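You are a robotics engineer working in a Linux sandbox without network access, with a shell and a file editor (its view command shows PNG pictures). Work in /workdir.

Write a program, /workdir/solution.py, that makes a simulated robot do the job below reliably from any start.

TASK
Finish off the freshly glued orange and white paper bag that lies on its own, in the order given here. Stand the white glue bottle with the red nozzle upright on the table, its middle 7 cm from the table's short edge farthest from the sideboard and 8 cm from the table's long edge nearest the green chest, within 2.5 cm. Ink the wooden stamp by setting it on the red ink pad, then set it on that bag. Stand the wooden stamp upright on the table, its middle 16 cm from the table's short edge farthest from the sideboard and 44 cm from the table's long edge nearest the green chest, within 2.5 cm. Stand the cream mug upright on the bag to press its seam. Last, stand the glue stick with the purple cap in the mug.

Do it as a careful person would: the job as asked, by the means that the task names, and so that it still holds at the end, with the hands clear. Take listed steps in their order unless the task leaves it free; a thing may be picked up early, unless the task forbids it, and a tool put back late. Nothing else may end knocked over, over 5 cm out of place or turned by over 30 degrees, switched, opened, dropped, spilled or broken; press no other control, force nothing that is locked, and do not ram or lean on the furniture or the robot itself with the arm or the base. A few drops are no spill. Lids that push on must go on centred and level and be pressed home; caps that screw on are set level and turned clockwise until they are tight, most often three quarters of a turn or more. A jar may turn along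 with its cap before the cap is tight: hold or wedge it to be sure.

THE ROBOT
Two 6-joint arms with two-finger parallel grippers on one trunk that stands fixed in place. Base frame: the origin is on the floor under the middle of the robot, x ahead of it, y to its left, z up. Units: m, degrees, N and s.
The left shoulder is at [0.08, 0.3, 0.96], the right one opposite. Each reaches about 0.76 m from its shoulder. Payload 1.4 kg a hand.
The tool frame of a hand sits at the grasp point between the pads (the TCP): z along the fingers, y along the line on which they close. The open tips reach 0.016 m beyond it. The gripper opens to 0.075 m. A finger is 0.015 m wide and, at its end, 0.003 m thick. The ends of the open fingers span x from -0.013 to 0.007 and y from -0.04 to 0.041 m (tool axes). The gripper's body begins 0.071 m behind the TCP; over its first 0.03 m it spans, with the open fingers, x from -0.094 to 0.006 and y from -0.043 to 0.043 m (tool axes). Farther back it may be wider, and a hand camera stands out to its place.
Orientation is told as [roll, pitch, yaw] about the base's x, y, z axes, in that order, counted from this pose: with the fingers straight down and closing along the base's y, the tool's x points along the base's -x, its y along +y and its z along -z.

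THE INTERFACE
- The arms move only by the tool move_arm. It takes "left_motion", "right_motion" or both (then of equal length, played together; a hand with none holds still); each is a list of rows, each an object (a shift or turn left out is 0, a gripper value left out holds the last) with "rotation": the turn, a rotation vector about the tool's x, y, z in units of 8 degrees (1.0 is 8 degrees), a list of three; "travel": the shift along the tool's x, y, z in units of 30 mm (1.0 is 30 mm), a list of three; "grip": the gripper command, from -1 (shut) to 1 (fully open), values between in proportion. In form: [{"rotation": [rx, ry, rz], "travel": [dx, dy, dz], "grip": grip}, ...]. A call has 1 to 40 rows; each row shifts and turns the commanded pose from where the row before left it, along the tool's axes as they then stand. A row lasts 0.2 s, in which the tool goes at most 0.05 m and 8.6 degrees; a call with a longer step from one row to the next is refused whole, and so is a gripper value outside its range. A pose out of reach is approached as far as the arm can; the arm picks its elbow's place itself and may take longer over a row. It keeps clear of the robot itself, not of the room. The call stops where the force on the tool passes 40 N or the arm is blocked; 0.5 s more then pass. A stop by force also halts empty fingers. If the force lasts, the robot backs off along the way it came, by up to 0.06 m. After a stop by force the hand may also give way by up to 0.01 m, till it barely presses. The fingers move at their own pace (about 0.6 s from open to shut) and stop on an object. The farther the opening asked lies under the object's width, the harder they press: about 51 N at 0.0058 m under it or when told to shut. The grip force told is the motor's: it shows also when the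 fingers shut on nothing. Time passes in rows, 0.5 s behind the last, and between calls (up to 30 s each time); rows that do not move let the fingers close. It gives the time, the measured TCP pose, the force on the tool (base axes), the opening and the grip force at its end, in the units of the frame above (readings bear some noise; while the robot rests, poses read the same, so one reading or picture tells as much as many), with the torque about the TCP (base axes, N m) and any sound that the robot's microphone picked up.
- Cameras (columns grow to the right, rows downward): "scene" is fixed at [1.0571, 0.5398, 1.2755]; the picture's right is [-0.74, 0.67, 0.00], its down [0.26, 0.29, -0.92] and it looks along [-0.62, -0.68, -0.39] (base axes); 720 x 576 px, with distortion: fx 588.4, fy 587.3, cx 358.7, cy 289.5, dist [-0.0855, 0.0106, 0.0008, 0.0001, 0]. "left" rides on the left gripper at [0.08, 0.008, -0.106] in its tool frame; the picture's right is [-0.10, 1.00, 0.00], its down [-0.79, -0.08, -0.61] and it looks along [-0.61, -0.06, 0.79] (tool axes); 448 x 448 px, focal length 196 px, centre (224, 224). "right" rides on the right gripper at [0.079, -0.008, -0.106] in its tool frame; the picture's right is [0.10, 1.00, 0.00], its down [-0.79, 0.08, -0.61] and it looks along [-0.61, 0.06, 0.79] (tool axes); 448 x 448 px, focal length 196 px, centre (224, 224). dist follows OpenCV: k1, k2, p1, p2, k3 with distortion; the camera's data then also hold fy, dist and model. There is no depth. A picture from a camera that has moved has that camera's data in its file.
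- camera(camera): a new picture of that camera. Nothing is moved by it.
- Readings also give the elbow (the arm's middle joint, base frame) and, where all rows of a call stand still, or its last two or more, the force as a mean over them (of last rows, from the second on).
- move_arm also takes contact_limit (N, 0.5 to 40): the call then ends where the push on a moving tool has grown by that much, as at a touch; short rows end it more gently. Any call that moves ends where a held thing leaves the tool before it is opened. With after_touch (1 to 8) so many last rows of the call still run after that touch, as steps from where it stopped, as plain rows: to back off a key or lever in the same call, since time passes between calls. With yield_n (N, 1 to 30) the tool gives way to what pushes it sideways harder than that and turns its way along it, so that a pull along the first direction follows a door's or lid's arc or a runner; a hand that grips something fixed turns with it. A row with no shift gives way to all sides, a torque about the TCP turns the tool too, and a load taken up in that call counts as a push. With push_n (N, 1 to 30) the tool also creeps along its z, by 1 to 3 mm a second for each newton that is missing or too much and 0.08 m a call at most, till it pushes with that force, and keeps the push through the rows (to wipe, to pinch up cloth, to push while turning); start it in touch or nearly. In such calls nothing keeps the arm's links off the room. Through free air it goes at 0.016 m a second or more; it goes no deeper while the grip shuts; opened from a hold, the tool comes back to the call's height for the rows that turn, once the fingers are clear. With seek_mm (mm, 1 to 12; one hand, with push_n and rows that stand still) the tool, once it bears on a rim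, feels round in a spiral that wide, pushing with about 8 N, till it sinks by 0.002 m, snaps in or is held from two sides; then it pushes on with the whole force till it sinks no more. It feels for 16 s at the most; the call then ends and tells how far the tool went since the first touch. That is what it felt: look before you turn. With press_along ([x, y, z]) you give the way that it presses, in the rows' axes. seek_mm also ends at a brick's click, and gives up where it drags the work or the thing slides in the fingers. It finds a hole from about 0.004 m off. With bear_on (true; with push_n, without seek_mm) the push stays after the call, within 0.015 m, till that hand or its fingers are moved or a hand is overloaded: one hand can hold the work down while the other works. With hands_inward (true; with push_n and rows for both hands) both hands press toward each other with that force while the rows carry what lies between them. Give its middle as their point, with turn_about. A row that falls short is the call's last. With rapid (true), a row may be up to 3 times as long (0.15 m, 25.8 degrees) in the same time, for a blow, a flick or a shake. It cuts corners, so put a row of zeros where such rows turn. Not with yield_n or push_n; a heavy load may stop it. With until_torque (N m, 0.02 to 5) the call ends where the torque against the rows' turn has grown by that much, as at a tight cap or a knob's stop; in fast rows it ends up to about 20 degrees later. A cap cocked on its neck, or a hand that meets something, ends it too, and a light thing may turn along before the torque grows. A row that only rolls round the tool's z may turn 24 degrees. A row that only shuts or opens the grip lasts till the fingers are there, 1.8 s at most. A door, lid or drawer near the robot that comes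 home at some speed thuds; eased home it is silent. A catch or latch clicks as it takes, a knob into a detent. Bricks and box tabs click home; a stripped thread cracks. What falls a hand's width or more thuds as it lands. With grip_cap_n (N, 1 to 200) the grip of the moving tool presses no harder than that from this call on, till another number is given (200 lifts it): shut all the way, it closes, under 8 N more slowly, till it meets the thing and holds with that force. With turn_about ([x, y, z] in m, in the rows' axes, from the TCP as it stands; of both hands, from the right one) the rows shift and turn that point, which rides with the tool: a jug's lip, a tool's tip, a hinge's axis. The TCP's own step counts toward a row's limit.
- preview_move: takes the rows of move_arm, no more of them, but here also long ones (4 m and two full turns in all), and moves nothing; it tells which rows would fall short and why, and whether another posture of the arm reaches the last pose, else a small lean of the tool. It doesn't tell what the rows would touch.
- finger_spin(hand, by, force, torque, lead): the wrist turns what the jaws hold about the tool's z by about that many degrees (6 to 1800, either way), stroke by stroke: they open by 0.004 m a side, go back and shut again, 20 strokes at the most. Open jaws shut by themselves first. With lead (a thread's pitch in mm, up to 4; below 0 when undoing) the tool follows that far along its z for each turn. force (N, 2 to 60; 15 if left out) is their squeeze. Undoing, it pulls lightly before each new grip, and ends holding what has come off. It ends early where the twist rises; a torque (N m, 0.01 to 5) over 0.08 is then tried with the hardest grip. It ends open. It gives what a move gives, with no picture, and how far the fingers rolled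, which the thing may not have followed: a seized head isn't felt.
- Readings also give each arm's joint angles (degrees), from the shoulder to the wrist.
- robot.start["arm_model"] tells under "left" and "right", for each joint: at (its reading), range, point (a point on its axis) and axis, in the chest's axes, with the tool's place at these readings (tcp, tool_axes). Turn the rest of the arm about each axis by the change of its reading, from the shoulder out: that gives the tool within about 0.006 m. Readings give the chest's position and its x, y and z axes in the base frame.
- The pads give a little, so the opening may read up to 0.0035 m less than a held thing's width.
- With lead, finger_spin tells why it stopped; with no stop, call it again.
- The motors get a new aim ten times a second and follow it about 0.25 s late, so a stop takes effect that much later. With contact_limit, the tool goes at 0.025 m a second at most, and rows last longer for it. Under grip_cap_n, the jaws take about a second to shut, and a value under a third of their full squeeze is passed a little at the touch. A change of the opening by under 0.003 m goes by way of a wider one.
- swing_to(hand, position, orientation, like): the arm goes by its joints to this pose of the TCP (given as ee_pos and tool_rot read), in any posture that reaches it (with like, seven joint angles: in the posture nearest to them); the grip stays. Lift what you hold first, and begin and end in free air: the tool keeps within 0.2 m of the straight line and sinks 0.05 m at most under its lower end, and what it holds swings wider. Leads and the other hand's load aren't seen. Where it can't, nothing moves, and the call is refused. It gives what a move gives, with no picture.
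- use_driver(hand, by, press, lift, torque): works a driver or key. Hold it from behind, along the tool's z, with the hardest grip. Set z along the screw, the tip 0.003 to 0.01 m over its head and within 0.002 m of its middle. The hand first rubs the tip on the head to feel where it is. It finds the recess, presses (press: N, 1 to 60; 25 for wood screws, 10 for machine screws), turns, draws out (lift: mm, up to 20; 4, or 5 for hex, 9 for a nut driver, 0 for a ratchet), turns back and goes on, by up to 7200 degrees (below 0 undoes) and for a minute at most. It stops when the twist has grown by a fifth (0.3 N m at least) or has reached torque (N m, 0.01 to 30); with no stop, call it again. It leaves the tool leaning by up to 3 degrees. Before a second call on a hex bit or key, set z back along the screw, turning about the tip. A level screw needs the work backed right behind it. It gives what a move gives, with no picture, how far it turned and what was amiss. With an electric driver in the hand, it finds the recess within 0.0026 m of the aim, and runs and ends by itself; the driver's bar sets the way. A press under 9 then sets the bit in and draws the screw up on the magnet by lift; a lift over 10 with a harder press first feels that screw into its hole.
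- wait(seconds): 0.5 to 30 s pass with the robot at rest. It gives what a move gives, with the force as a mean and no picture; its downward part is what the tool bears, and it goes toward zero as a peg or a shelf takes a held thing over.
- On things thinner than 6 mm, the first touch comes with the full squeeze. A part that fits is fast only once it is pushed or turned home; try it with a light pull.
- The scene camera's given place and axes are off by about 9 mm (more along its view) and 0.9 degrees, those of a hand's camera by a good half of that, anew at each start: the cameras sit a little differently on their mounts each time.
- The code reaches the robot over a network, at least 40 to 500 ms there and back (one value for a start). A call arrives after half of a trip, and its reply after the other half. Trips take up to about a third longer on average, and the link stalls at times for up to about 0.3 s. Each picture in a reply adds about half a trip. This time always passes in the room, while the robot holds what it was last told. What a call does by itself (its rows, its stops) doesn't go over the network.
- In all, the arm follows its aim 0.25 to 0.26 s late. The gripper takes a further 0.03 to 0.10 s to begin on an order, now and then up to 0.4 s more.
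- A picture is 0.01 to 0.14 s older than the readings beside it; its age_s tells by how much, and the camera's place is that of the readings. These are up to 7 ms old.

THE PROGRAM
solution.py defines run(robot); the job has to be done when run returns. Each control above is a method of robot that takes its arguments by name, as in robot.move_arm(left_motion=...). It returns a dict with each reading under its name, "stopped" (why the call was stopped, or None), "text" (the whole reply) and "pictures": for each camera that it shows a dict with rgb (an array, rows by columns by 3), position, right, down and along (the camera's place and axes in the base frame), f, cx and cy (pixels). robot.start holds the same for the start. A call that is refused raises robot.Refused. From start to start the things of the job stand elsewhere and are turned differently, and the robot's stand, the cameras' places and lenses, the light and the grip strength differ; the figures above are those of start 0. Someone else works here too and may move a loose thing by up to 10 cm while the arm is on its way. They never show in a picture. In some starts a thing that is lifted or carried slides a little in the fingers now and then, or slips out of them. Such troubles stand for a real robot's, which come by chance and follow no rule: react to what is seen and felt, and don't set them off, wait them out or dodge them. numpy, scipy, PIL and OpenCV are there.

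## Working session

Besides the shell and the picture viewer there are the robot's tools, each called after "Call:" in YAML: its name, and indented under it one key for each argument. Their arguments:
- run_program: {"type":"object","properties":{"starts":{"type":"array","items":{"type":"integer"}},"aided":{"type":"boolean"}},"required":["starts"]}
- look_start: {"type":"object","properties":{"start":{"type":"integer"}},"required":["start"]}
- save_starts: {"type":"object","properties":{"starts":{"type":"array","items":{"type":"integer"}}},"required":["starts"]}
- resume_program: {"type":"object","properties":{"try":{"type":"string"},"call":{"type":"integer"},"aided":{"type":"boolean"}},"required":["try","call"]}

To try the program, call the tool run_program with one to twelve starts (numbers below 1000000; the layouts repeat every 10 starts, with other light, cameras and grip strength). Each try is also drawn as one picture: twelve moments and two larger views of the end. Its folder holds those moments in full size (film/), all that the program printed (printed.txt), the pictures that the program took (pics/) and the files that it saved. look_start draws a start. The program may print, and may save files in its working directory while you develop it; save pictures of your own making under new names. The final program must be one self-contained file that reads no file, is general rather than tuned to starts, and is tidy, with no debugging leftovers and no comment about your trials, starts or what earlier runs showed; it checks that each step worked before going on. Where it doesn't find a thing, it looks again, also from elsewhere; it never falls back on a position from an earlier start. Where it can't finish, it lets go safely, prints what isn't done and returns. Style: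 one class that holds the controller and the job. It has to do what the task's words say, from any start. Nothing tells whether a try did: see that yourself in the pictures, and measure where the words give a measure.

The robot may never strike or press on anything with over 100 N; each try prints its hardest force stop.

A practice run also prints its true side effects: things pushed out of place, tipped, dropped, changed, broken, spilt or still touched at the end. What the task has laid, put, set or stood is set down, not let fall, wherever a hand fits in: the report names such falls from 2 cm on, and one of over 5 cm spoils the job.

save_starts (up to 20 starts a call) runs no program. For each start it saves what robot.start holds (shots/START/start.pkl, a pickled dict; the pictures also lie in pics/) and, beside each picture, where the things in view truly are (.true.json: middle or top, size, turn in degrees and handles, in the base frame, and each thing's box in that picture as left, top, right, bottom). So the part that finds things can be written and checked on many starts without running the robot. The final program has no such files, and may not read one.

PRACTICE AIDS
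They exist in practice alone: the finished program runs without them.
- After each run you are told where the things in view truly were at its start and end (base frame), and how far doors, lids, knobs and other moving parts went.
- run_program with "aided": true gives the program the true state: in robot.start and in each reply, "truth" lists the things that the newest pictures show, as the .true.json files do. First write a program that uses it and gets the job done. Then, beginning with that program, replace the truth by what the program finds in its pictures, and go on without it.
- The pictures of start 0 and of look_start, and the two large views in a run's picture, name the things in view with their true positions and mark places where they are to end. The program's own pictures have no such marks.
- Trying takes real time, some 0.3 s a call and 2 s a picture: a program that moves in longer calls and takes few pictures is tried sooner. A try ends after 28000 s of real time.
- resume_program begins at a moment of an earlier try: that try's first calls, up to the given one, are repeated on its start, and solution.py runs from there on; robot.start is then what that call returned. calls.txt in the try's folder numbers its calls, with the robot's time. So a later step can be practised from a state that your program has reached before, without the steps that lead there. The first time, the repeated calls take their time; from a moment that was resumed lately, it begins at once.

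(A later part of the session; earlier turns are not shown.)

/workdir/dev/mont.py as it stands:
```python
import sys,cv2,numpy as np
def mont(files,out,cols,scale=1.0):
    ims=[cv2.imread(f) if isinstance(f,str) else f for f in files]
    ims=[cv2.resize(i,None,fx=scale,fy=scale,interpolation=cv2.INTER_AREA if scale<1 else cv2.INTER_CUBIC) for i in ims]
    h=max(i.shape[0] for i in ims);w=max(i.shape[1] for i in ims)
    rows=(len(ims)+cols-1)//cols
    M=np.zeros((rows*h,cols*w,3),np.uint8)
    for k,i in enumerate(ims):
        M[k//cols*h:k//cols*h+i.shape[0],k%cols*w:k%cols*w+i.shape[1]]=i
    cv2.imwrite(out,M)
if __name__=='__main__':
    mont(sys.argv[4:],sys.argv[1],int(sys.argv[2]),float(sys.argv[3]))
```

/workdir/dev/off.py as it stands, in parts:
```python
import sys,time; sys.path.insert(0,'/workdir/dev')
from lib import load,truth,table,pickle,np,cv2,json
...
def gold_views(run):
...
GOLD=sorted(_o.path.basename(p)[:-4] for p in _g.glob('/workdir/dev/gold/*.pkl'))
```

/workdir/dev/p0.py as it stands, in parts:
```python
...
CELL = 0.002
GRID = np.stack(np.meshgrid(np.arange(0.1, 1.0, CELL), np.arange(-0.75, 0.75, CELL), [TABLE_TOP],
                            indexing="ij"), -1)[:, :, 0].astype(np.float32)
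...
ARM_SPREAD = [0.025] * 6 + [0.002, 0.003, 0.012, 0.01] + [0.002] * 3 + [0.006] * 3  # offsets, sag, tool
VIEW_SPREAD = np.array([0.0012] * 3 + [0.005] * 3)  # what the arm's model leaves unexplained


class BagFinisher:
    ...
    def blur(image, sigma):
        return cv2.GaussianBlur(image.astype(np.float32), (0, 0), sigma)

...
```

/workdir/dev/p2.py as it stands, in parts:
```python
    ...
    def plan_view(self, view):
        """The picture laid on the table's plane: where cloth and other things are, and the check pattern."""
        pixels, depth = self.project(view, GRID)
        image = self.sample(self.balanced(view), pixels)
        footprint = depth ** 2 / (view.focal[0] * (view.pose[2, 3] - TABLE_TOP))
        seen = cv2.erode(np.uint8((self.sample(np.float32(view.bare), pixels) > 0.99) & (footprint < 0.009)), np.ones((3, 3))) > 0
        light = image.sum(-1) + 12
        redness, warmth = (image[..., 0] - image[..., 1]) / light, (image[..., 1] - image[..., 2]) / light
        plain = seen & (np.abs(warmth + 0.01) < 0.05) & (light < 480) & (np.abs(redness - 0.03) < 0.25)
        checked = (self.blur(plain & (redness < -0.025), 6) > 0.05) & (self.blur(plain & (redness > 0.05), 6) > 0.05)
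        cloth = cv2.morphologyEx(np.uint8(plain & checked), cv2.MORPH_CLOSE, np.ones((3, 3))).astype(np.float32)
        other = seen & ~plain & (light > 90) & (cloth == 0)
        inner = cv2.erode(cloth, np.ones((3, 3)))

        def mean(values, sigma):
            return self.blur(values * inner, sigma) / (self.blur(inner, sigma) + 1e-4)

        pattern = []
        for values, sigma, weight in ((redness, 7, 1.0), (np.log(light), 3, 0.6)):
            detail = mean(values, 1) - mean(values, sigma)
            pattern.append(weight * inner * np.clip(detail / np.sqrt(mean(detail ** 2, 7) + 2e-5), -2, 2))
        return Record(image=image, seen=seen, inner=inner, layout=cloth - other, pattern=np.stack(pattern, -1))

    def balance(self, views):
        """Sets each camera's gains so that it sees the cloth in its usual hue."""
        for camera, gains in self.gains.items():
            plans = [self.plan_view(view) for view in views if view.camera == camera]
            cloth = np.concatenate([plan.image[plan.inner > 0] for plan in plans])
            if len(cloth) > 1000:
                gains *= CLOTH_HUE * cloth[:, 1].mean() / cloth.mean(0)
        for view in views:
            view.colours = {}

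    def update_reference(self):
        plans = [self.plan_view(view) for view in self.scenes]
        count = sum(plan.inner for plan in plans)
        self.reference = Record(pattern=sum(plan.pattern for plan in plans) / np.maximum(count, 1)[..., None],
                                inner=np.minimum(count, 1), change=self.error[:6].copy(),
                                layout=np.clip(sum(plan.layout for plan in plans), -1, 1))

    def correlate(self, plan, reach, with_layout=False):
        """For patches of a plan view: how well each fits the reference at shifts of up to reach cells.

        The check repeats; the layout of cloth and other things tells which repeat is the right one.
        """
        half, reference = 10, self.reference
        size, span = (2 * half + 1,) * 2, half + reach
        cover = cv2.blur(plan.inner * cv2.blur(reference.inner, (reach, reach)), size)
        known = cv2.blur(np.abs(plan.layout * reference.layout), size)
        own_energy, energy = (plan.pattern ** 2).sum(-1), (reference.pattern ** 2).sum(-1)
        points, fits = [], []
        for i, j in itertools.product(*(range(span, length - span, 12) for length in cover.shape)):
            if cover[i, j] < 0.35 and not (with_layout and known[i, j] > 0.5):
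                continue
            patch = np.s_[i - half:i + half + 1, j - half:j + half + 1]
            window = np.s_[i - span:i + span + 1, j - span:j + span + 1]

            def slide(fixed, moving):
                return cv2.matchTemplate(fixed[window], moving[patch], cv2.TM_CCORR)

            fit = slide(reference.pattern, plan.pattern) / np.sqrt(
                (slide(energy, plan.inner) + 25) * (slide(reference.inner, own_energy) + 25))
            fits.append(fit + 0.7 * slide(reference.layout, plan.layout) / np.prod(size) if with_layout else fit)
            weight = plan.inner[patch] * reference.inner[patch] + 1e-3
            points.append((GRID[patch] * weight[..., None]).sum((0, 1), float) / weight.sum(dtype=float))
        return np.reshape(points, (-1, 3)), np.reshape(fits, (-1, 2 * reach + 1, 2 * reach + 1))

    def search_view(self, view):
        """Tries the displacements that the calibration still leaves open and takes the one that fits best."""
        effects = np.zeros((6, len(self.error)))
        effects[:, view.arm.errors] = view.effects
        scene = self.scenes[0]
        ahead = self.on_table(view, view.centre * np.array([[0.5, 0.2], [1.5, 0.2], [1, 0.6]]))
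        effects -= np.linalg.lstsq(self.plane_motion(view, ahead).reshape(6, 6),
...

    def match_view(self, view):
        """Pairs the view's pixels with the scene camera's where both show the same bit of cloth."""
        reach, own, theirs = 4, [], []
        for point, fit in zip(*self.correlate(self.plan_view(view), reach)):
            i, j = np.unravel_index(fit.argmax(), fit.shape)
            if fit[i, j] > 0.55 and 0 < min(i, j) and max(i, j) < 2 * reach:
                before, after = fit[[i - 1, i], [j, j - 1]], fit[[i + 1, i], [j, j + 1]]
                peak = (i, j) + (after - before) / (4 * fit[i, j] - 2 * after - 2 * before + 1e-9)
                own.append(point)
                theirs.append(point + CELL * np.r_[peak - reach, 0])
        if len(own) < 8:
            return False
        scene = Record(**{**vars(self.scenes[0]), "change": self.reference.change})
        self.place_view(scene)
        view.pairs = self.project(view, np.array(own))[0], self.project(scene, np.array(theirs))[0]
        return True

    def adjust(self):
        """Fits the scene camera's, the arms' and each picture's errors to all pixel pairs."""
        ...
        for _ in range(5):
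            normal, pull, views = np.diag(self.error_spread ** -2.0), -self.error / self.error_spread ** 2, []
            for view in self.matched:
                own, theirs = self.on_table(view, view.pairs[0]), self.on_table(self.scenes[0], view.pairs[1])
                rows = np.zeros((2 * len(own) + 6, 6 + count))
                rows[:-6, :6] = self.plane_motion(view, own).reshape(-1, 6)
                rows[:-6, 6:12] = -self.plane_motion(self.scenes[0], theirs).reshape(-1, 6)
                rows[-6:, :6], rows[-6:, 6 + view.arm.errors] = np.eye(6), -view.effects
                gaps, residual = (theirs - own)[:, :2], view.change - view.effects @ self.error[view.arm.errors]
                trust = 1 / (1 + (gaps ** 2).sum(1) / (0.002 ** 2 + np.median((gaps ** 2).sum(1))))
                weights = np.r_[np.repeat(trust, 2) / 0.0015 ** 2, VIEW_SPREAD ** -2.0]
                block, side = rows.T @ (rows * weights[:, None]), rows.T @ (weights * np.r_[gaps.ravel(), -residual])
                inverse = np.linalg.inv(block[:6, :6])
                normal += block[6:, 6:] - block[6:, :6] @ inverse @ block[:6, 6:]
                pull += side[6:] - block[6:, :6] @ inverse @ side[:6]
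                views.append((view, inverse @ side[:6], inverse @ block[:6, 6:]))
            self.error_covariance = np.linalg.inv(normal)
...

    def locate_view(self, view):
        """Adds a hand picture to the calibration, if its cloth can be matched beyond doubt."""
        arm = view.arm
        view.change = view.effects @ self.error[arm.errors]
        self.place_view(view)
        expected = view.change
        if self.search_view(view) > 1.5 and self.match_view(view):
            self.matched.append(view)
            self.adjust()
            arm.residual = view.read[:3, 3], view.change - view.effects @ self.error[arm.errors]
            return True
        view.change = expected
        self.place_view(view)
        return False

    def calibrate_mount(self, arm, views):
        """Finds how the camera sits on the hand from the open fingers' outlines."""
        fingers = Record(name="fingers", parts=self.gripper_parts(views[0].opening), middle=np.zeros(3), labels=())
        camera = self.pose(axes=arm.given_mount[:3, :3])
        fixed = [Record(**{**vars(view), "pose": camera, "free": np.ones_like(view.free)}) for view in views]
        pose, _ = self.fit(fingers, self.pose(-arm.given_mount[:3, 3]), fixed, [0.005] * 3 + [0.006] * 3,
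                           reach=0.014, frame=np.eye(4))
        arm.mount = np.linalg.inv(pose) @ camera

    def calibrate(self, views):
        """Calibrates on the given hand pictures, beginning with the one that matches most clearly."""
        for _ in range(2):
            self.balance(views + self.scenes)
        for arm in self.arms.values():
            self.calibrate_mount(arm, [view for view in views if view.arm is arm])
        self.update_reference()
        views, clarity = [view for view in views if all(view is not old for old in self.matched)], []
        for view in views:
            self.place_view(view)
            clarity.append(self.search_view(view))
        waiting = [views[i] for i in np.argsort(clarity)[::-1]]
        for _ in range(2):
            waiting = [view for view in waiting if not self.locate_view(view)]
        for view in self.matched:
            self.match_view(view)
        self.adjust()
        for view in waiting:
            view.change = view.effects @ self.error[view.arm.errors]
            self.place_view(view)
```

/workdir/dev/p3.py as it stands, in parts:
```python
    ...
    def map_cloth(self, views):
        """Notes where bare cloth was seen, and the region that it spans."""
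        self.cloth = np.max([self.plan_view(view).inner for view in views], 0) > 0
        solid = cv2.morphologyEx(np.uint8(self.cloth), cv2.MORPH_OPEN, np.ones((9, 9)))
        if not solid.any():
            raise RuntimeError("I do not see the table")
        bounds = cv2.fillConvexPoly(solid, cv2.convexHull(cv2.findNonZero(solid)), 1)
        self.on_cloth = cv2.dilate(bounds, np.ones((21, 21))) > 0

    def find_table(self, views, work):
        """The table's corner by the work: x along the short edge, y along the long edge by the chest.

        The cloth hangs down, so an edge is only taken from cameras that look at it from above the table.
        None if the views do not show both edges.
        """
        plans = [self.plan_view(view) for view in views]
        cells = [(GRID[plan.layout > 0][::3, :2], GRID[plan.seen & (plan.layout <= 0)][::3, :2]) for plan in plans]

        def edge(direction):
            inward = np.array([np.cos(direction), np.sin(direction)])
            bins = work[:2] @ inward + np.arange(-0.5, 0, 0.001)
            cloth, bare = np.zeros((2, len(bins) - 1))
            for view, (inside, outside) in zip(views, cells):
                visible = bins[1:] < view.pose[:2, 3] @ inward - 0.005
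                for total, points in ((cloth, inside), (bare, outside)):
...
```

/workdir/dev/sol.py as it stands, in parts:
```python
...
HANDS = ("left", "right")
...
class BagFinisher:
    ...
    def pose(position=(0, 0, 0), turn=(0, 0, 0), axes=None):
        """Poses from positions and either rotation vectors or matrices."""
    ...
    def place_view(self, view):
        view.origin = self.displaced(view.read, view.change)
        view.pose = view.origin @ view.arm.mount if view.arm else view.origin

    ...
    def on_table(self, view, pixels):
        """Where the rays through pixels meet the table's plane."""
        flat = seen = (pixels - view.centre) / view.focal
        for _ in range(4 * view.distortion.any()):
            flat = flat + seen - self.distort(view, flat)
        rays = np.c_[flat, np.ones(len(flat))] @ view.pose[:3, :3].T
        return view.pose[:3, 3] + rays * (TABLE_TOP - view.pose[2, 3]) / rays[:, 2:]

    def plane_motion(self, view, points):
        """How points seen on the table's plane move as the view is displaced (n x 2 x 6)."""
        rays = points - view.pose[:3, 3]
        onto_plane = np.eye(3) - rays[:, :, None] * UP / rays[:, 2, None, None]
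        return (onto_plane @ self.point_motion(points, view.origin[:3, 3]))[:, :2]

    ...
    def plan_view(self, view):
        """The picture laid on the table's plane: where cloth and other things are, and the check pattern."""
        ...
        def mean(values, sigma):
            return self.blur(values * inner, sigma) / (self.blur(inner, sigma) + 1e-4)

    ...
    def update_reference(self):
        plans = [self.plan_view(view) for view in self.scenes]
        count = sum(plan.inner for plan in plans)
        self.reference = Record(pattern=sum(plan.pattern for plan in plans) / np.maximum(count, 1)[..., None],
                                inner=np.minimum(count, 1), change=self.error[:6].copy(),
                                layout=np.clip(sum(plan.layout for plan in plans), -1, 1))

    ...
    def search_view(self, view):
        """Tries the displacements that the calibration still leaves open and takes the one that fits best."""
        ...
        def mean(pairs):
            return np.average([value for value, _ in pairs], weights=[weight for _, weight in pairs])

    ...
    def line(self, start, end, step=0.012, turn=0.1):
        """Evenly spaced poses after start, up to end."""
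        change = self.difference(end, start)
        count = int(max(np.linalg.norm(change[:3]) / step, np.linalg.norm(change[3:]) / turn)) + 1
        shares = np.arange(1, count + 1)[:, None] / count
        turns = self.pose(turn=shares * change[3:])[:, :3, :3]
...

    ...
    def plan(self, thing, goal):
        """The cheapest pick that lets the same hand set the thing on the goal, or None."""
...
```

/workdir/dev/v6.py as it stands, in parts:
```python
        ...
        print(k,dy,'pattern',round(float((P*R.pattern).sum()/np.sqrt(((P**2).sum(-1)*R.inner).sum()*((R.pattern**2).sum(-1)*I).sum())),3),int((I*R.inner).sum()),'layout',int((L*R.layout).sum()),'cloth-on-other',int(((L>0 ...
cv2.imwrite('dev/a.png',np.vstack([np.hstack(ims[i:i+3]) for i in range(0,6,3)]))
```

```bash
cd /workdir; export OMP_NUM_THREADS=1 OPENBLAS_NUM_THREADS=1; cat > dev/w4.py <<'EOF'
from off import *
for run in sys.argv[1:]:
    B,V,G=gold_views(run); B.gains=G['gains']
    for h in HANDS: B.arms[h].mount=G['mounts'][h]
    B.update_reference(); print(run,G['error'][:6]*1000,B.scenes[0].pose[:3,3])
    co=B.correlate; B.correlate=lambda plan,reach,with_layout=False: co(plan,reach)
    R=B.reference
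    def ncc(v):
        p=B.plan_view(v); return round(float((p.pattern*R.pattern).sum()/np.sqrt(((p.pattern**2).sum(-1)*R.inner).sum()*((R.pattern**2).sum(-1)*p.inner).sum())),2)
    for k,(v,pairs) in enumerate(zip(V,G['pairs'])):
        if pairs is None: continue
        B.place_view(v); c0=v.change.copy(); th=B.on_table(B.scenes[0],pairs[1])
        d0=(th-B.on_table(v,pairs[0]))[:,:2]
        for _ in range(4):
            own=B.on_table(v,pairs[0]); v.change=v.change+np.linalg.lstsq(B.plane_motion(v,own).reshape(-1,6),(th-own)[:,:2].ravel(),rcond=None)[0]; B.place_view(v)
        res=np.median(np.linalg.norm(th-B.on_table(v,pairs[0]),axis=1)); ct=v.change.copy(); nt=ncc(v)
        v.change=c0.copy(); B.place_view(v); cl=B.search_view(v); d=np.median(np.linalg.norm(B.on_table(v,pairs[0])-th,axis=1))
        print(k,'shift',d0.mean(0)*1000,'max',np.abs(d0).max(0)*1000,'res',round(res*1000,1),'true',ct*1000,nt,'found',round(cl,1),round(d*1000),ncc(v))
EOF
timeout 300 python dev/w4.py 007_start102 005_start8 005_start11
```

```text
007_start102 [ -3.1   1.    4.9 -18.6   1.9 -19.9] [ 1.2 -0.8  1.3]
0 shift [-26.1  -8.7] max [95.6 42.2] res 2.7 true [-40.9  28.6   6.2 -82.2  88.1 100.1] 0.67 found 0.2 42 0.3
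1 shift [-57.  -25.6] max [104.3  47.4] res 2.6 true [-21.4 -21.1  22.9 -29.8  80.9  54.7] 0.7 found 1.3 2 0.67
2 shift [  1.1 -16.2] max [71.9 35.3] res 2.3 true [-50.3  16.1   7.6 -51.1  64.3 120.8] 0.67 found 0 24 -0.15
3 shift [-78.3  31.9] max [142.8  64.4] res 3.6 true [-53.5  22.9   9.3 -44.2  79.8 104.2] 0.57 found 1.4 44 0.45
4 shift [-92.9  48.9] max [169.3  89.7] res 2.0 true [-41.9  22.3  -5.  -27.4  76.4  86.9] 0.72 found 3.5 44 0.47
5 shift [-67.9  73.2] max [110.6 137.1] res 1.4 true [-35.4  23.1  -3.5  -8.5  73.7  95.2] 0.8 found 8.0 63 0.46
6 shift [-38.7 -15. ] max [78.9 34.2] res 1.9 true [-12.9 -14.2   5.1  -8.2  79.8  53.6] 0.75 found 1.3 1 0.76
7 shift [-76.8  -8.3] max [119.4  31.2] res 1.7 true [-26.   -4.    2.    1.8  73.   46.7] 0.7 found 8.8 44 0.49
8 shift [-51.9 -13.7] max [80.4 31.3] res 1.0 true [-37.7  -7.   10.4 -52.8  48.9  21.6] 0.8 found 6.3 2 0.78
9 shift [-62.3 -24.6] max [108.8  54. ] res 2.1 true [-30.3 -19.9   4.2 -34.7  24.1  51.4] 0.76 found 4.6 42 0.57
005_start8 [-12.    8.6  12.    1.2  -5.7  21.2] [1.5 0.2 1.2]
0 shift [-10.4  52.8] max [ 43.3 102.8] res 0.7 true [14.3 17.1 -2.1 -1.5 63.6 23.5] 0.83 found 0.7 57 0.61
1 shift [10.7 10.2] max [15.3 19.7] res 0.3 true [ 10.4  23.   -0.8 -34.9  -6.1 -25. ] 0.68 found 1.5 1 0.64
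2 shift [-1.7 38.7] max [13.6 75.3] res 1.0 true [10.7 17.9  1.3 11.5 54.9 29.2] 0.82 found 3.4 2 0.72
3 shift [-27.9  40. ] max [50.9 63.4] res 1.1 true [15.1 22.1 -9.2  7.8 69.5 22.1] 0.83 found 3.4 3 0.68
4 shift [-19.9  57.4] max [ 48.1 109.2] res 0.8 true [ 18.1  28.8 -11.2  32.7  62.8  18.9] 0.88 found 1.6 41 0.63
5 shift [-22.1  69.5] max [ 81.2 126.4] res 0.9 true [16.3 31.6 -2.6 54.7 48.3 25. ] 0.85 found 3.6 42 0.46
6 shift [17.4 13.6] max [23.4 18.2] res 0.8 true [ 10.7  24.6   0.8 -37.1 -18.4 -19.1] 0.8 found 5.8 1 0.79
7 shift [0.8 4.6] max [10.4 26. ] res 0.7 true [ 11.8  26.6  -6.4 -21.9  11.2 -22.6] 0.86 found 20.7 1 0.83
8 shift [17.8 11.2] max [23.9 19.6] res 0.7 true [ 13.4  24.1  -4.9 -19.5 -20.7 -31.5] 0.87 found 21.2 1 0.87
9 shift [24.6 10.2] max [32.8 21.4] res 1.2 true [ 12.9  24.4  -1.1 -33.3 -26.6 -29.2] 0.82 found 5.1 1 0.82
005_start11 [  4.  -10.6   6.6  12.1  -2.3 -13.8] [ 0.9 -0.5  1.3]
0 shift [ 26.7 -39.3] max [39.  64.2] res 1.7 true [ 11.9 -35.7 -21.2 -12.8 -70.2  29.5] 0.74 found 0.4 38 0.55
1 shift [-18. -61.] max [39.1 87.3] res 0.3 true [  2.8 -11.3  -1.1 -66.9 -16.2  -5.9] 0.79 found 1.4 41 0.56
2 shift [ 14.9 -33.1] max [27.9 48. ] res 1.1 true [  9.3 -32.1 -15.  -19.6 -56.2  32. ] 0.79 found 0.3 2 0.78
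3 shift [  7.  -41.2] max [19.2 55.1] res 0.8 true [  3.2 -29.6 -11.1 -53.9 -53.2  19.9] 0.9 found 1.3 1 0.87
4 shift [  2.2 -36.7] max [ 5.4 38.5] res 0.2 true [  3.6 -29.8  -8.2 -43.   -1.8  16. ] 0.91 found 0 37 -0.04
5 shift [ -1.  -34.8] max [ 9.4 42.9] res 0.3 true [ -1.7 -29.6 -13.3 -39.6 -32.9  41.5] 0.93 found 3.6 1 0.92
6 shift [  7.3 -55.4] max [12.8 63.8] res 0.3 true [ -0.2 -13.7   3.9 -70.1 -30.4 -12.2] 0.81 found 1.1 2 0.7
8 shift [ 15.  -44.9] max [ 59.1 147.1] res 0.6 true [  0.7 -17.2  -3.2 -44.  -30.7 -22.1] 0.81 found 3.5 2 0.7
9 shift [ 14.1 -31.8] max [16.6 38.7] res 0.3 true [  3.  -15.1  -5.8 -56.7 -56.3 -10.3] 0.9 found 3.0 1 0.89
```

```bash
cd /workdir; export OMP_NUM_THREADS=1 OPENBLAS_NUM_THREADS=1; cat dev/ed.py dev/build.sh; grep -n "layout" dev/p?.py; python - <<'EOF'
import sys; sys.path.insert(0,'dev')
from ed import *
f='p2.py'
import os; os.chdir('dev')
s=open(f).read()
a=s.index('    def update_reference(self):'); b=s.index('    def match_view(self, view):')
s=s[:a]+'''    def update_reference(self):
        plans = [self.plan_view(view) for view in self.scenes]
        count = sum(plan.cloth for plan in plans)
        self.reference = Record(pattern=sum(plan.pattern for plan in plans) / np.maximum(count, 1)[..., None],
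                                cloth=np.minimum(count, 1), change=self.error[:6].copy())

    def correlate(self, plan, reach):
        """For patches of a plan view: their places, and how well each fits the reference at shifts of up to reach."""
        half, reference = 10, self.reference
        cover = cv2.blur(plan.cloth * cv2.blur(reference.cloth, (reach, reach)), (2 * half + 1,) * 2)
        own_energy, energy = (plan.pattern ** 2).sum(-1), (reference.pattern ** 2).sum(-1)
        points, fits, span = [], [], half + reach
        for i, j in itertools.product(*(range(span, length - span, 12) for length in cover.shape)):
            if cover[i, j] < 0.35:
                continue
            patch = np.s_[i - half:i + half + 1, j - half:j + half + 1]
            window = np.s_[i - span:i + span + 1, j - span:j + span + 1]
            product, theirs, own = (cv2.matchTemplate(fixed[window], moving[patch], cv2.TM_CCORR) for fixed, moving in (
                (reference.pattern, plan.pattern), (energy, plan.cloth), (reference.cloth, own_energy)))
            fits.append(product / np.sqrt((theirs + 25) * (own + 25)))
            weight = plan.cloth[patch] * reference.cloth[patch] + 1e-3
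            points.append((GRID[patch] * weight[..., None]).sum((0, 1), float) / weight.sum(dtype=float))
        return np.reshape(points, (-1, 3)), np.reshape(fits, (-1, 2 * reach + 1, 2 * reach + 1))

    def open_displacements(self, view):
        """How the view may still be displaced against the scene (a covariance's root), and by how many cells."""
        ahead = self.on_table(view, view.centre * np.array([[0.5, 0.2], [1.5, 0.2], [1, 0.6]]))
        own, theirs = (self.plane_motion(other, ahead).reshape(6, 6) for other in (view, self.scenes[0]))
        effects = np.zeros((6, len(self.error)))
        effects[:, :6], effects[:, view.arm.errors] = -np.linalg.lstsq(own, theirs, rcond=1e-2)[0], view.effects
        root = np.linalg.cholesky(effects @ self.error_covariance @ effects.T + np.diag((1.5 * VIEW_SPREAD) ** 2))
        return root, int(np.clip(3 * np.linalg.norm(own @ root, axis=1).mean() / CELL, 7, 32))

    def search_view(self, view):
        """Tries the displacements that are still open, takes the one that fits best and tells its lead."""
        root, reach = self.open_displacements(view)
        points, fits = self.correlate(self.plan_view(view), reach)
        if len(points) < 8:
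            return 0
        motion = self.plane_motion(view, points) @ root / CELL
        patches = np.arange(len(points))[:, None]

        def score(tries):
            cells = np.clip(np.rint(motion @ tries.T).astype(int) + reach, 0, 2 * reach)
            return fits[patches, cells[:, 0], cells[:, 1]].sum(0) - 0.2 * (tries ** 2).sum(1)

        tries = self.random.normal(size=(reach, 30 * reach, 6))
        tries[0, 0] = 0
        tries = tries.reshape(-1, 6)[np.argsort(-np.ravel([score(batch) for batch in tries]))[:3 * reach]]
        stiffness = np.einsum("kai,kaj->ij", motion, motion) / len(points) / 6 + 2 * np.eye(6)
        step = np.linalg.cholesky(np.linalg.inv(stiffness))
        for size in np.geomspace(0.8, 0.1, 10):
            near = tries[:, None] + size * self.random.normal(size=(len(tries), 40, 6)) @ step.T
            near[:, 0] = tries
            scores = score(near.reshape(-1, 6)).reshape(len(tries), -1)
            tries, scores = near[np.arange(len(tries)), scores.argmax(1)], scores.max(1)
        best = tries[scores.argmax()]
        rivals = np.linalg.norm(motion @ (tries - best).T, axis=1).mean(0) > 6
        view.change = view.change + root @ best
        self.place_view(view)
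        return scores.max() - scores[rivals].max(initial=0)

'''+s[b:]
s=s.replace('''        """Pairs the view's pixels with the scene camera's where both show the same bit of cloth."""''','''        """Pairs the view's pixels with the scene camera's where both show the same bit of cloth; False if few do."""''')
a=s.index('    def locate_view(self, view):'); b=s.index('    def calibrate_mount(self')
s=s[:a]+'''    def expect(self, view):
        """Places a hand picture by the calibration alone."""
        view.change = view.effects @ self.error[view.arm.errors]
        self.place_view(view)

    def unexplained(self, view):
        return view.change - view.effects @ self.error[view.arm.errors]

    def misfit(self, view):
        return np.linalg.norm(self.unexplained(view) / VIEW_SPREAD)

    def locate_view(self, view):
        """Adds a hand picture to the calibration, if its cloth can be matched beyond doubt."""
        self.expect(view)
        if self.search_view(view) > 1.5 and self.match_view(view):
            self.matched.append(view)
            self.adjust()
            view.arm.residual = view.read[:3, 3], self.unexplained(view)
        else:
            self.expect(view)

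    def unmatched(self, views):
        return [view for view in views if all(view is not other for other in self.matched)]

    def match_together(self, views):
        """Matches each picture on its own and keeps those that agree; True if none had to be dropped."""
        self.error_covariance = np.diag(self.error_spread ** 2) * (0.4 if self.matched else 1)
        self.matched = [view for view in views if self.search_view(view) > 1.5 and self.match_view(view)]
        found = len(self.matched)
        self.adjust()
        while max(map(self.misfit, self.matched), default=0) > WORST_MISFIT:
            self.matched = sorted(self.matched, key=self.misfit)[:-1]
            self.adjust()
        agreed = len(self.matched) == found
        for view in self.unmatched(views):
            self.locate_view(view)
        for view in self.matched:
            self.match_view(view)
        self.adjust()
        for view in self.unmatched(views):
            self.expect(view)
        return agreed and max(map(self.misfit, self.matched), default=0) < WORST_MISFIT

'''+s[b:]
a=s.index('    def calibrate(self, views):')
s=s[:a]+'''    def calibrate(self, views):
        """Calibrates on hand pictures, in rounds, since the first may take one repeat of the check for another."""
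        for _ in range(2):
            self.balance(views + self.scenes)
        for arm in self.arms.values():
            self.calibrate_mount(arm, [view for view in views if view.arm is arm])
        self.update_reference()
        for view in views:
            self.expect(view)
        self.match_together(views)
        for _ in range(3):
            if self.match_together(views):
                break
'''
s=s.replace("gaps, residual = (theirs - own)[:, :2], view.change - view.effects @ self.error[view.arm.errors]","gaps, residual = (theirs - own)[:, :2], self.unexplained(view)")
s=s.replace("""        other = seen & ~plain & (light > 90) & (cloth == 0)
""","")
s=s.replace("return Record(image=image, seen=seen, inner=inner, layout=cloth - other, pattern=np.stack(pattern, -1))","return Record(image=image, seen=seen, whole=cloth > 0, cloth=inner, pattern=np.stack(pattern, -1))")
s=s.replace("plan.image[plan.inner > 0]","plan.image[plan.cloth > 0]")
s=s.replace('"""The picture laid on the table\'s plane: where cloth and other things are, and the check pattern."""','"""The picture laid on the table\'s plane: the cloth (whole, and without its border) and its check pattern."""')
open(f,'w').write(s)
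s=open('p3.py').read()
s=s.replace("self.plan_view(view).inner for","self.plan_view(view).cloth for")
s=s.replace("cells = [(GRID[plan.layout > 0][::3, :2], GRID[plan.seen & (plan.layout <= 0)][::3, :2]) for plan in plans]","cells = [(GRID[plan.whole][::3, :2], GRID[plan.seen & ~plan.whole][::3, :2]) for plan in plans]")
open('p3.py','w').write(s)
s=open('p0.py').read()
s=s.replace("""# what the arm's model leaves unexplained
""","""# what the arm's model leaves unexplained
WORST_MISFIT = 4.5  # a picture that is off by more of these spreads is taken to be wrongly matched
""")
open('p0.py','w').write(s)
EOF
grep -n "\.inner\|layout" dev/p?.py; dev/build.sh log
cat > dev/w5.py <<'EOF'
# calibration benchmark: w5.py first step seed stress
from off import *
import resource
seed,stress=int(sys.argv[3]),float(sys.argv[4])
for run in (GOLD[int(sys.argv[1])::int(sys.argv[2])] if len(sys.argv)<6 else sys.argv[5:]):
    B,V,G=gold_views(run); B.random=np.random.default_rng(seed); t0=time.time()
    if stress:
        B.error=stress*B.random.normal(size=len(B.error))*B.error_spread
        for v in B.scenes: v.change=B.error[:6].copy(); B.place_view(v)
    def state():
        return ''.join('-' if p is None else ('.' if np.median(np.linalg.norm(B.on_table(v,p[0])-B.on_table(B.scenes[0],p[1]),axis=1))<.008 else 'X') if not B.unmatched([v]) else 'u' for v,p in zip(V,G['pairs']))
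    mt=B.match_together; hist=[]
    def m(views):
        r=mt(views); hist.append(state()+'FT'[int(r)]); return r
    B.match_together=m
    B.calibrate(V)
    print('BAD' if 'X' in hist[-1] else 'ok ',run.ljust(14),*hist,len(B.matched),round(max(map(B.misfit,B.matched)),1),round(time.time()-t0),resource.getrusage(resource.RUSAGE_SELF).ru_maxrss//1024,flush=True)
EOF
(timeout 400 python dev/w5.py 0 1 1 0 007_start102 005_start8 005_start11 011_start203 011_start201 > /tmp/w5a.txt 2>&1 &) ; timeout 400 python dev/w5.py 0 1 2 0 007_start102 009_start102 008_start101 011_start203 009_start131 005_start2 > /tmp/w5b.txt 2>&1; cat /tmp/w5a.txt /tmp/w5b.txt
```

```text
def sub(f,a,b):
    f='/workdir/dev/'+f; s=open(f).read(); assert s.count(a)==1,(f,s.count(a),a); open(f,'w').write(s.replace(a,b))
def between(f,a,b,new):
    """replace from the start of a up to (not including) b"""
    f='/workdir/dev/'+f; s=open(f).read(); i=s.index(a); j=s.index(b,i+1) if b else len(s); open(f,'w').write(s[:i]+new+s[j:])
#!/bin/bash
cd /workdir/dev; cat p0.py p1.py p2.py p3.py $(ls p4.py p5.py 2>/dev/null) > sol.py
if [ "$1" = log ]; then cat sol.py logtail.py faults.py > ../solution.py; elif [ "$1" = final ]; then cp sol.py ../solution.py; fi
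dev/p2.py:119:        return Record(image=image, seen=seen, inner=inner, layout=cloth - other, pattern=np.stack(pattern, -1))
dev/p2.py:136:                                layout=np.clip(sum(plan.layout for plan in plans), -1, 1))
dev/p2.py:138:    def correlate(self, plan, reach, with_layout=False):
dev/p2.py:141:        The check repeats; the layout of cloth and other things tells which repeat is the right one.
dev/p2.py:146:        known = cv2.blur(np.abs(plan.layout * reference.layout), size)
dev/p2.py:150:            if cover[i, j] < 0.35 and not (with_layout and known[i, j] > 0.5):
dev/p2.py:160:            fits.append(fit + 0.7 * slide(reference.layout, plan.layout) / np.prod(size) if with_layout else fit)
dev/p2.py:176:        points, fits = self.correlate(self.plan_view(view), reach, with_layout=True)
dev/p3.py:325:        cells = [(GRID[plan.layout > 0][::3, :2], GRID[plan.seen & (plan.layout <= 0)][::3, :2]) for plan in plans]
ok  007_start102   XXuXXXXXXXF ..........T 10 2.0 19 234
ok  005_start8     ..........F ..........T 10 2.0 19 239
ok  005_start11    .......-..T .......-..T 9 1.5 14 239
ok  011_start203   ..........T ..........T 10 1.9 17 239
ok  011_start201   .......-..T .......-..T 9 1.7 12 241
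ok  007_start102   XXuXXXXXXXF ..........T 10 2.0 20 234
ok  009_start102   XXXXXXXXXXF ..........T 10 2.1 19 234
BAD 008_start101   .-....--XXT .-....--XXT 9 1.4 13 237
ok  011_start203   ..........T ..........T 10 1.9 18 244
ok  009_start131   .-.....-..T .-.....-..T 9 1.2 12 244
ok  005_start2     ..........F ..........T 10 2.0 16 244
```

```bash
cd /workdir; export OMP_NUM_THREADS=1 OPENBLAS_NUM_THREADS=1; cat > dev/w6.py <<'EOF'
from off import *
run=sys.argv[1]
B,V,G=gold_views(run); B.random=np.random.default_rng(int(sys.argv[2]))
sv=B.search_view
def s(v):
    r=sv(v); print('  search',[v is x for x in V].index(True),round(r,2),B.on_table(v,v.centre[None]*(1,.5))[0,:2]*1000); return r
B.search_view=s
B.calibrate(V); print([not B.unmatched([v]) for v in V],[round(B.misfit(v),1) for v in V])
print(B.error[:6]*1000,G['error'][:6]*1000); print(B.error[6:22]*1000); print(G['error'][6:22]*1000); print(B.error[22:]*1000); print(G['error'][22:]*1000)
R=B.reference
def ncc(v):
    p=B.plan_view(v); return round(float((p.pattern*R.pattern).sum()/np.sqrt(((p.pattern**2).sum(-1)*R.cloth).sum()*((R.pattern**2).sum(-1)*p.cloth).sum()+1e-9)),2),int((p.cloth*R.cloth).sum())
print([ncc(v) for v in V])
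print([None if p is None else np.median(B.on_table(v,p[0])-B.on_table(B.scenes[0],p[1]),axis=0)[:2]*1000 for v,p in zip(V,G['pairs'])])
ims=[]
for v in [B.scenes[1]]+V:
    pl=B.plan_view(v); im=np.uint8(np.clip((pl.image/255)**.7*255,0,255)*pl.seen[...,None])[20:400,150:600,::-1].copy()
    for k in range(0,450,50): cv2.line(im,(k,0),(k,380),(0,255,0),1); cv2.line(im,(0,k),(450,k),(0,255,0),1)
    ims.append(im)
ims.append(ims[0]*0)
cv2.imwrite('dev/a.png',np.vstack([np.hstack(ims[i:i+4]) for i in range(0,12,4)]))
EOF
timeout 300 python dev/w6.py 008_start101 2 | sed 's/np.float64//g'
```

```text
  search 0 4.95 [282.6 263.6]
  search 1 2.63 [ 385.9 -309.9]
  search 2 5.43 [379.1 268.3]
  search 3 15.33 [612.7 278.1]
  search 4 0.94 [662.4  62.1]
  search 5 1.18 [433.2  49.4]
  search 6 0 [ 377.5 -304.5]
  search 7 0 [ 610.6 -203.3]
  search 8 1.63 [673.3 -63.1]
  search 9 2.75 [459.9 -58.9]
  search 4 13.05 [661.2  60.1]
  search 5 19.48 [420.2  49.8]
  search 6 6.11 [ 384.4 -317. ]
  search 7 0 [ 607.7 -218.5]
  search 0 9.35 [268.3 272.6]
  search 1 3.29 [ 363.8 -312.4]
  search 2 8.85 [370.3 274.2]
  search 3 20.93 [612.4 280.2]
  search 4 13.02 [660.2  58.5]
  search 5 15.4 [419.6  50.7]
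  search 6 0 [ 384.5 -317.7]
  search 7 0 [ 607.3 -218.5]
  search 8 2.49 [671.4 -69. ]
  search 9 21.85 [445.1 -61.4]
  search 6 6.07 [ 385.2 -317.9]
  search 7 0 [ 607.6 -219.5]
[True, True, True, True, True, True, True, False, True, True] [(0.6), (0.5), (0.8), (1.4), (0.6), (1.0), (0.9), (0.0), (0.9), (1.1)]
[ 14.1  -7.8  -3.1  -3.6  16.  -10. ] [15.9 14.8 -6.3 -3.8 16.4  5.7]
[ -1.5 -13.6   4.9 -27.7   9.8 -37.8   0.8   0.3   1.8  -0.3   0.7  -1.    0.2   0.4  -2.6  -1.8]
[ 19.7  -0.9   2.  -34.7   6.8 -32.6   0.3   0.3   1.8   0.2   0.3  -1.7   0.1   3.4  -1.6  -1.2]
[  5.7   4.5  -1.5 -10.7  45.5  -3.5   0.3   0.1   1.   -1.6   0.1   1.6   0.2   2.4   1.4  -0.8]
[ -2.2 -36.2  47.9  13.3  35.1 -30.8  -1.7   4.1  -1.5  -0.8   2.9   2.7  -0.1   7.   -4.8  -2.8]
[(0.81, 10929), (0.8, 2238), (0.86, 8307), (0.91, 16183), (0.85, 2054), (0.86, 2981), (0.78, 1178), (0.0, 0), (0.77, 4113), (0.87, 4315)]
[array([ 0., -0.]), None, array([0.1, 0. ]), array([-0., -0.]), array([0.1, 0.2]), array([0. , 0.1]), None, None, array([28.2, 28.2]), array([28.1, 27.9])]
```

View /workdir/dev/a.png

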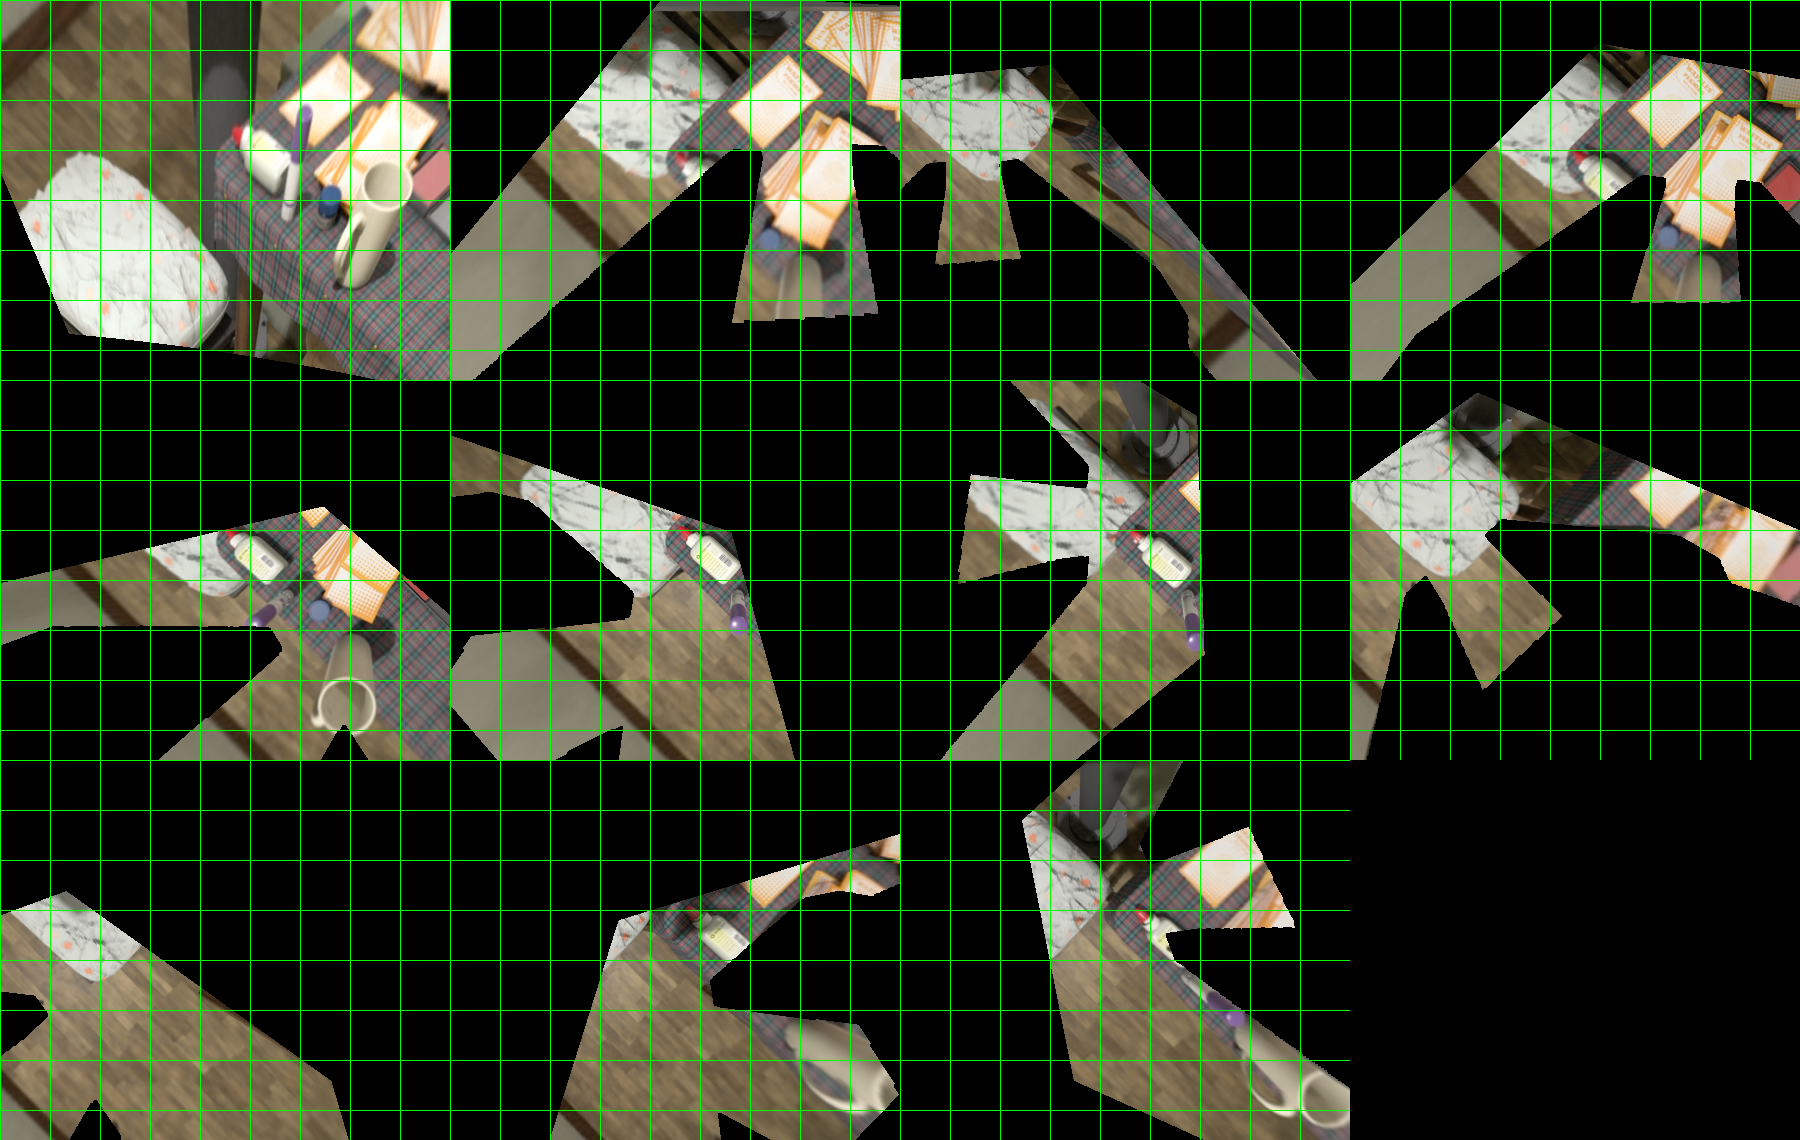

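```bash
cd /workdir; export OMP_NUM_THREADS=1 OPENBLAS_NUM_THREADS=1; mkdir -p /tmp/snap; cp dev/*.py /tmp/snap/; sed -i "s#sys.path.insert(0,'/workdir/dev')#sys.path.insert(0,'/tmp/snap')#" /tmp/snap/off.py; (python /tmp/snap/w5.py 0 1 3 0 > /tmp/w5a.txt 2>&1 &) ; python /tmp/snap/w5.py 0 1 4 0.8 > /tmp/w5b.txt 2>&1; echo done
```

```text
Still running in the background as job /tmp/bash_jobs.1000/64b3e268665d (pid 7451).
```

```bash
cd /workdir
cat /tmp/w5a.txt | cut -c1-110; echo; cat /tmp/w5b.txt | cut -c1-110; ps aux | grep w5 | head
```

```text
ok  005_start0     ..........T ..........T 10 2.9 15 234
ok  005_start1     .......-..T .......-..T 9 1.4 14 236
ok  005_start11    .......-..T .......-..T 9 1.5 13 236
ok  005_start16    ..........T ..........T 10 1.3 14 237
ok  005_start2     .u........F .u........T 9 1.9 16 246
ok  005_start3     ..........T ..........T 10 2.1 13 250
ok  005_start4     ..........F ..........T 10 1.9 17 250
ok  005_start5     ..........T ..........T 10 2.3 15 250
ok  005_start8     X.XXXX....F ..........T 10 2.0 20 250
ok  005_start9     ..........T ..........T 10 3.1 16 250
ok  006_start7     ..........T ..........T 10 1.8 15 254
BAD 007_start100   X.uuXX....T u.uXXX....T 8 4.1 16 254
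ok  007_start102   XXXXXXXX.XF ..........T 10 2.0 19 254
ok  007_start104   ..........T ..........T 10 1.9 14 254
ok  007_start108   ..........T ..........T 10 1.8 17 254
BAD 008_start101   .-....--XXT .-....--XXT 9 1.4 13 254
ok  008_start103   u.........T ..........T 10 2.0 16 254
ok  008_start105   ..........T ..........T 10 2.2 15 254
ok  008_start106   ..........T ..........T 10 1.0 15 254
ok  008_start109   ..........T ..........T 10 2.6 17 254
ok  008_start110   ..........T ..........T 10 2.5 14 254
ok  008_start114   ..........F ..........T 10 1.6 17 254
ok  008_start118   ..........T ..........T 10 1.8 13 254
ok  009_start102   XXXXXXXX.XF ..........T 10 2.1 19 254
ok  009_start107   ..........T ..........T 10 1.5 15 254
ok  009_start112   ..........T ..........T 10 1.9 15 254
ok  009_start117   ..........T ..........T 10 1.8 15 254
ok  009_start120   ..........T ..........T 10 1.7 13 254
ok  009_start124   ..........T ..........T 10 1.9 14 254
ok  009_start128   ..........T ..........T 10 2.0 15 254
ok  009_start131   .-.....-..T .-.....-..T 9 1.3 12 254
ok  010_start1000  ..........T ..........T 10 2.1 13 254
ok  010_start1013  ..........T ..........T 10 1.8 15 254
ok  010_start1028  ..........T ..........T 10 1.7 12 254
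ok  010_start1031  .......-..T .......-..T 9 1.2 10 254
ok  010_start2005  ..........T ..........T 10 1.8 12 254
ok  010_start2106  ..........T ..........T 10 1.0 13 254
ok  010_start2209  ..........T ..........T 10 3.1 11 254
ok  010_start2302  ..........T ..........T 10 2.1 13 254
ok  011_start200   ..........T ..........T 10 2.3 14 254
ok  011_start201   .......-..T .......-..T 9 1.7 11 254
ok  011_start202   ..........F ..........T 10 2.1 14 254
ok  011_start203   ..........T ..........T 10 1.9 13 254
BAD 011_start205   XXXXXXXXXXT XXXXXXXXXXT 10 2.1 12 254
ok  011_start206   ..........T ..........T 10 1.3 11 254
ok  011_start207   ..........T ..........T 10 1.4 12 254
ok  011_start208   ..........T ..........T 10 1.6 13 254
ok  011_start209   ..........T ..........T 10 3.3 12 254
ok  011_start210   ..........T ..........T 10 2.6 13 254
ok  011_start214   ..........F ..........T 10 1.9 16 255

ok  005_start0     ..........T ..........T 10 2.8 14 234
ok  005_start1     .u....u-..T .......-..T 9 1.4 12 239
ok  005_start11    .......-..T .......-..T 9 1.4 12 241
ok  005_start16    ..........T ..........T 10 1.3 14 242
ok  005_start2     u.u.......F ..........T 10 2.0 17 242
ok  005_start3     ..........T ..........T 10 2.1 14 242
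ok  005_start4     ........XXF ..........T 10 1.9 16 242
ok  005_start5     ..........T ..........T 10 2.3 15 242
ok  005_start8     X.XXXX....F ..........F ..........T 10 2.0 27 247
ok  005_start9     ..........T ..........T 10 3.0 15 247
ok  006_start7     ..........T ..........T 10 1.8 14 247
ok  007_start100   ..........T ..........T 10 2.2 16 247
ok  007_start102   XXuXXXXXXXF X.uXXX....F ..........F ..........T 10 2.0 34 247
ok  007_start104   ..........T ..........T 10 1.9 15 247
ok  007_start108   ..........F ..........T 10 1.8 19 247
BAD 008_start101   .-....--XXT .-....--XXT 9 1.4 13 247
ok  008_start103   ..........T ..........T 10 2.0 16 248
ok  008_start105   ..........T ..........T 10 2.2 15 254
ok  008_start106   ..........T ..........T 10 1.0 15 254
ok  008_start109   ..........F ..........T 10 2.7 17 254
ok  008_start110   ..........T ..........T 10 2.5 14 254
ok  008_start114   ..........T ..........T 10 1.6 15 254
ok  008_start118   u.uXXX....T ..........F ..........T 10 1.8 19 254
ok  009_start102   uXuXXXXXXXF X.uXXX....F ..........T 10 2.1 26 254
ok  009_start107   ..........F ..........T 10 1.5 18 254
ok  009_start112   ..XuXX....F ..........T 10 1.9 15 254
ok  009_start117   ..........F ..........T 10 1.8 16 254
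ok  009_start120   ..........T ..........T 10 1.7 14 254
ok  009_start124   ..........T ..........T 10 1.9 14 254
ok  009_start128   ..........T ..........T 10 2.0 14 254
ok  009_start131   .-.....-..T .-.....-..T 9 1.2 11 254
ok  010_start1000  u..XuX....F ..........T 10 2.1 13 254
ok  010_start1013  ..........T ..........T 10 1.8 13 254
ok  010_start1028  ..........T ..........T 10 1.7 11 254
ok  010_start1031  .......-..T .......-..T 9 1.2 9 254
ok  010_start2005  ..........T ..........T 10 1.8 11 254
ok  010_start2106  ..........F ..........T 10 1.0 15 254
ok  010_start2209  ..........F ..........T 10 3.1 14 254
ok  010_start2302  ..........T ..........T 10 2.0 13 254
ok  011_start200   ..........T ..........T 10 2.3 12 254
ok  011_start201   X.XX...-..F .......-..F .......-..T 9 1.7 15 254
ok  011_start202   ..........T ..........T 10 2.1 12 254
ok  011_start203   ..........T ..........T 10 1.9 14 254
ok  011_start205   ..........T ..........T 10 1.8 12 254
ok  011_start206   ..........T ..........T 10 1.3 12 254
ok  011_start207   ..........T ..........T 10 1.4 12 254
ok  011_start208   ..........T ..........T 10 1.6 14 257
ok  011_start209   ..........T ..........T 10 3.3 15 257
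ok  011_start210   ..........T ..........T 10 2.6 12 257
ok  011_start214   .X....X.XXF ..........T 10 1.9 16 257
agent     7487  0.0  0.0   4320  2640 ?        S    00:32   0:00 grep w5
```

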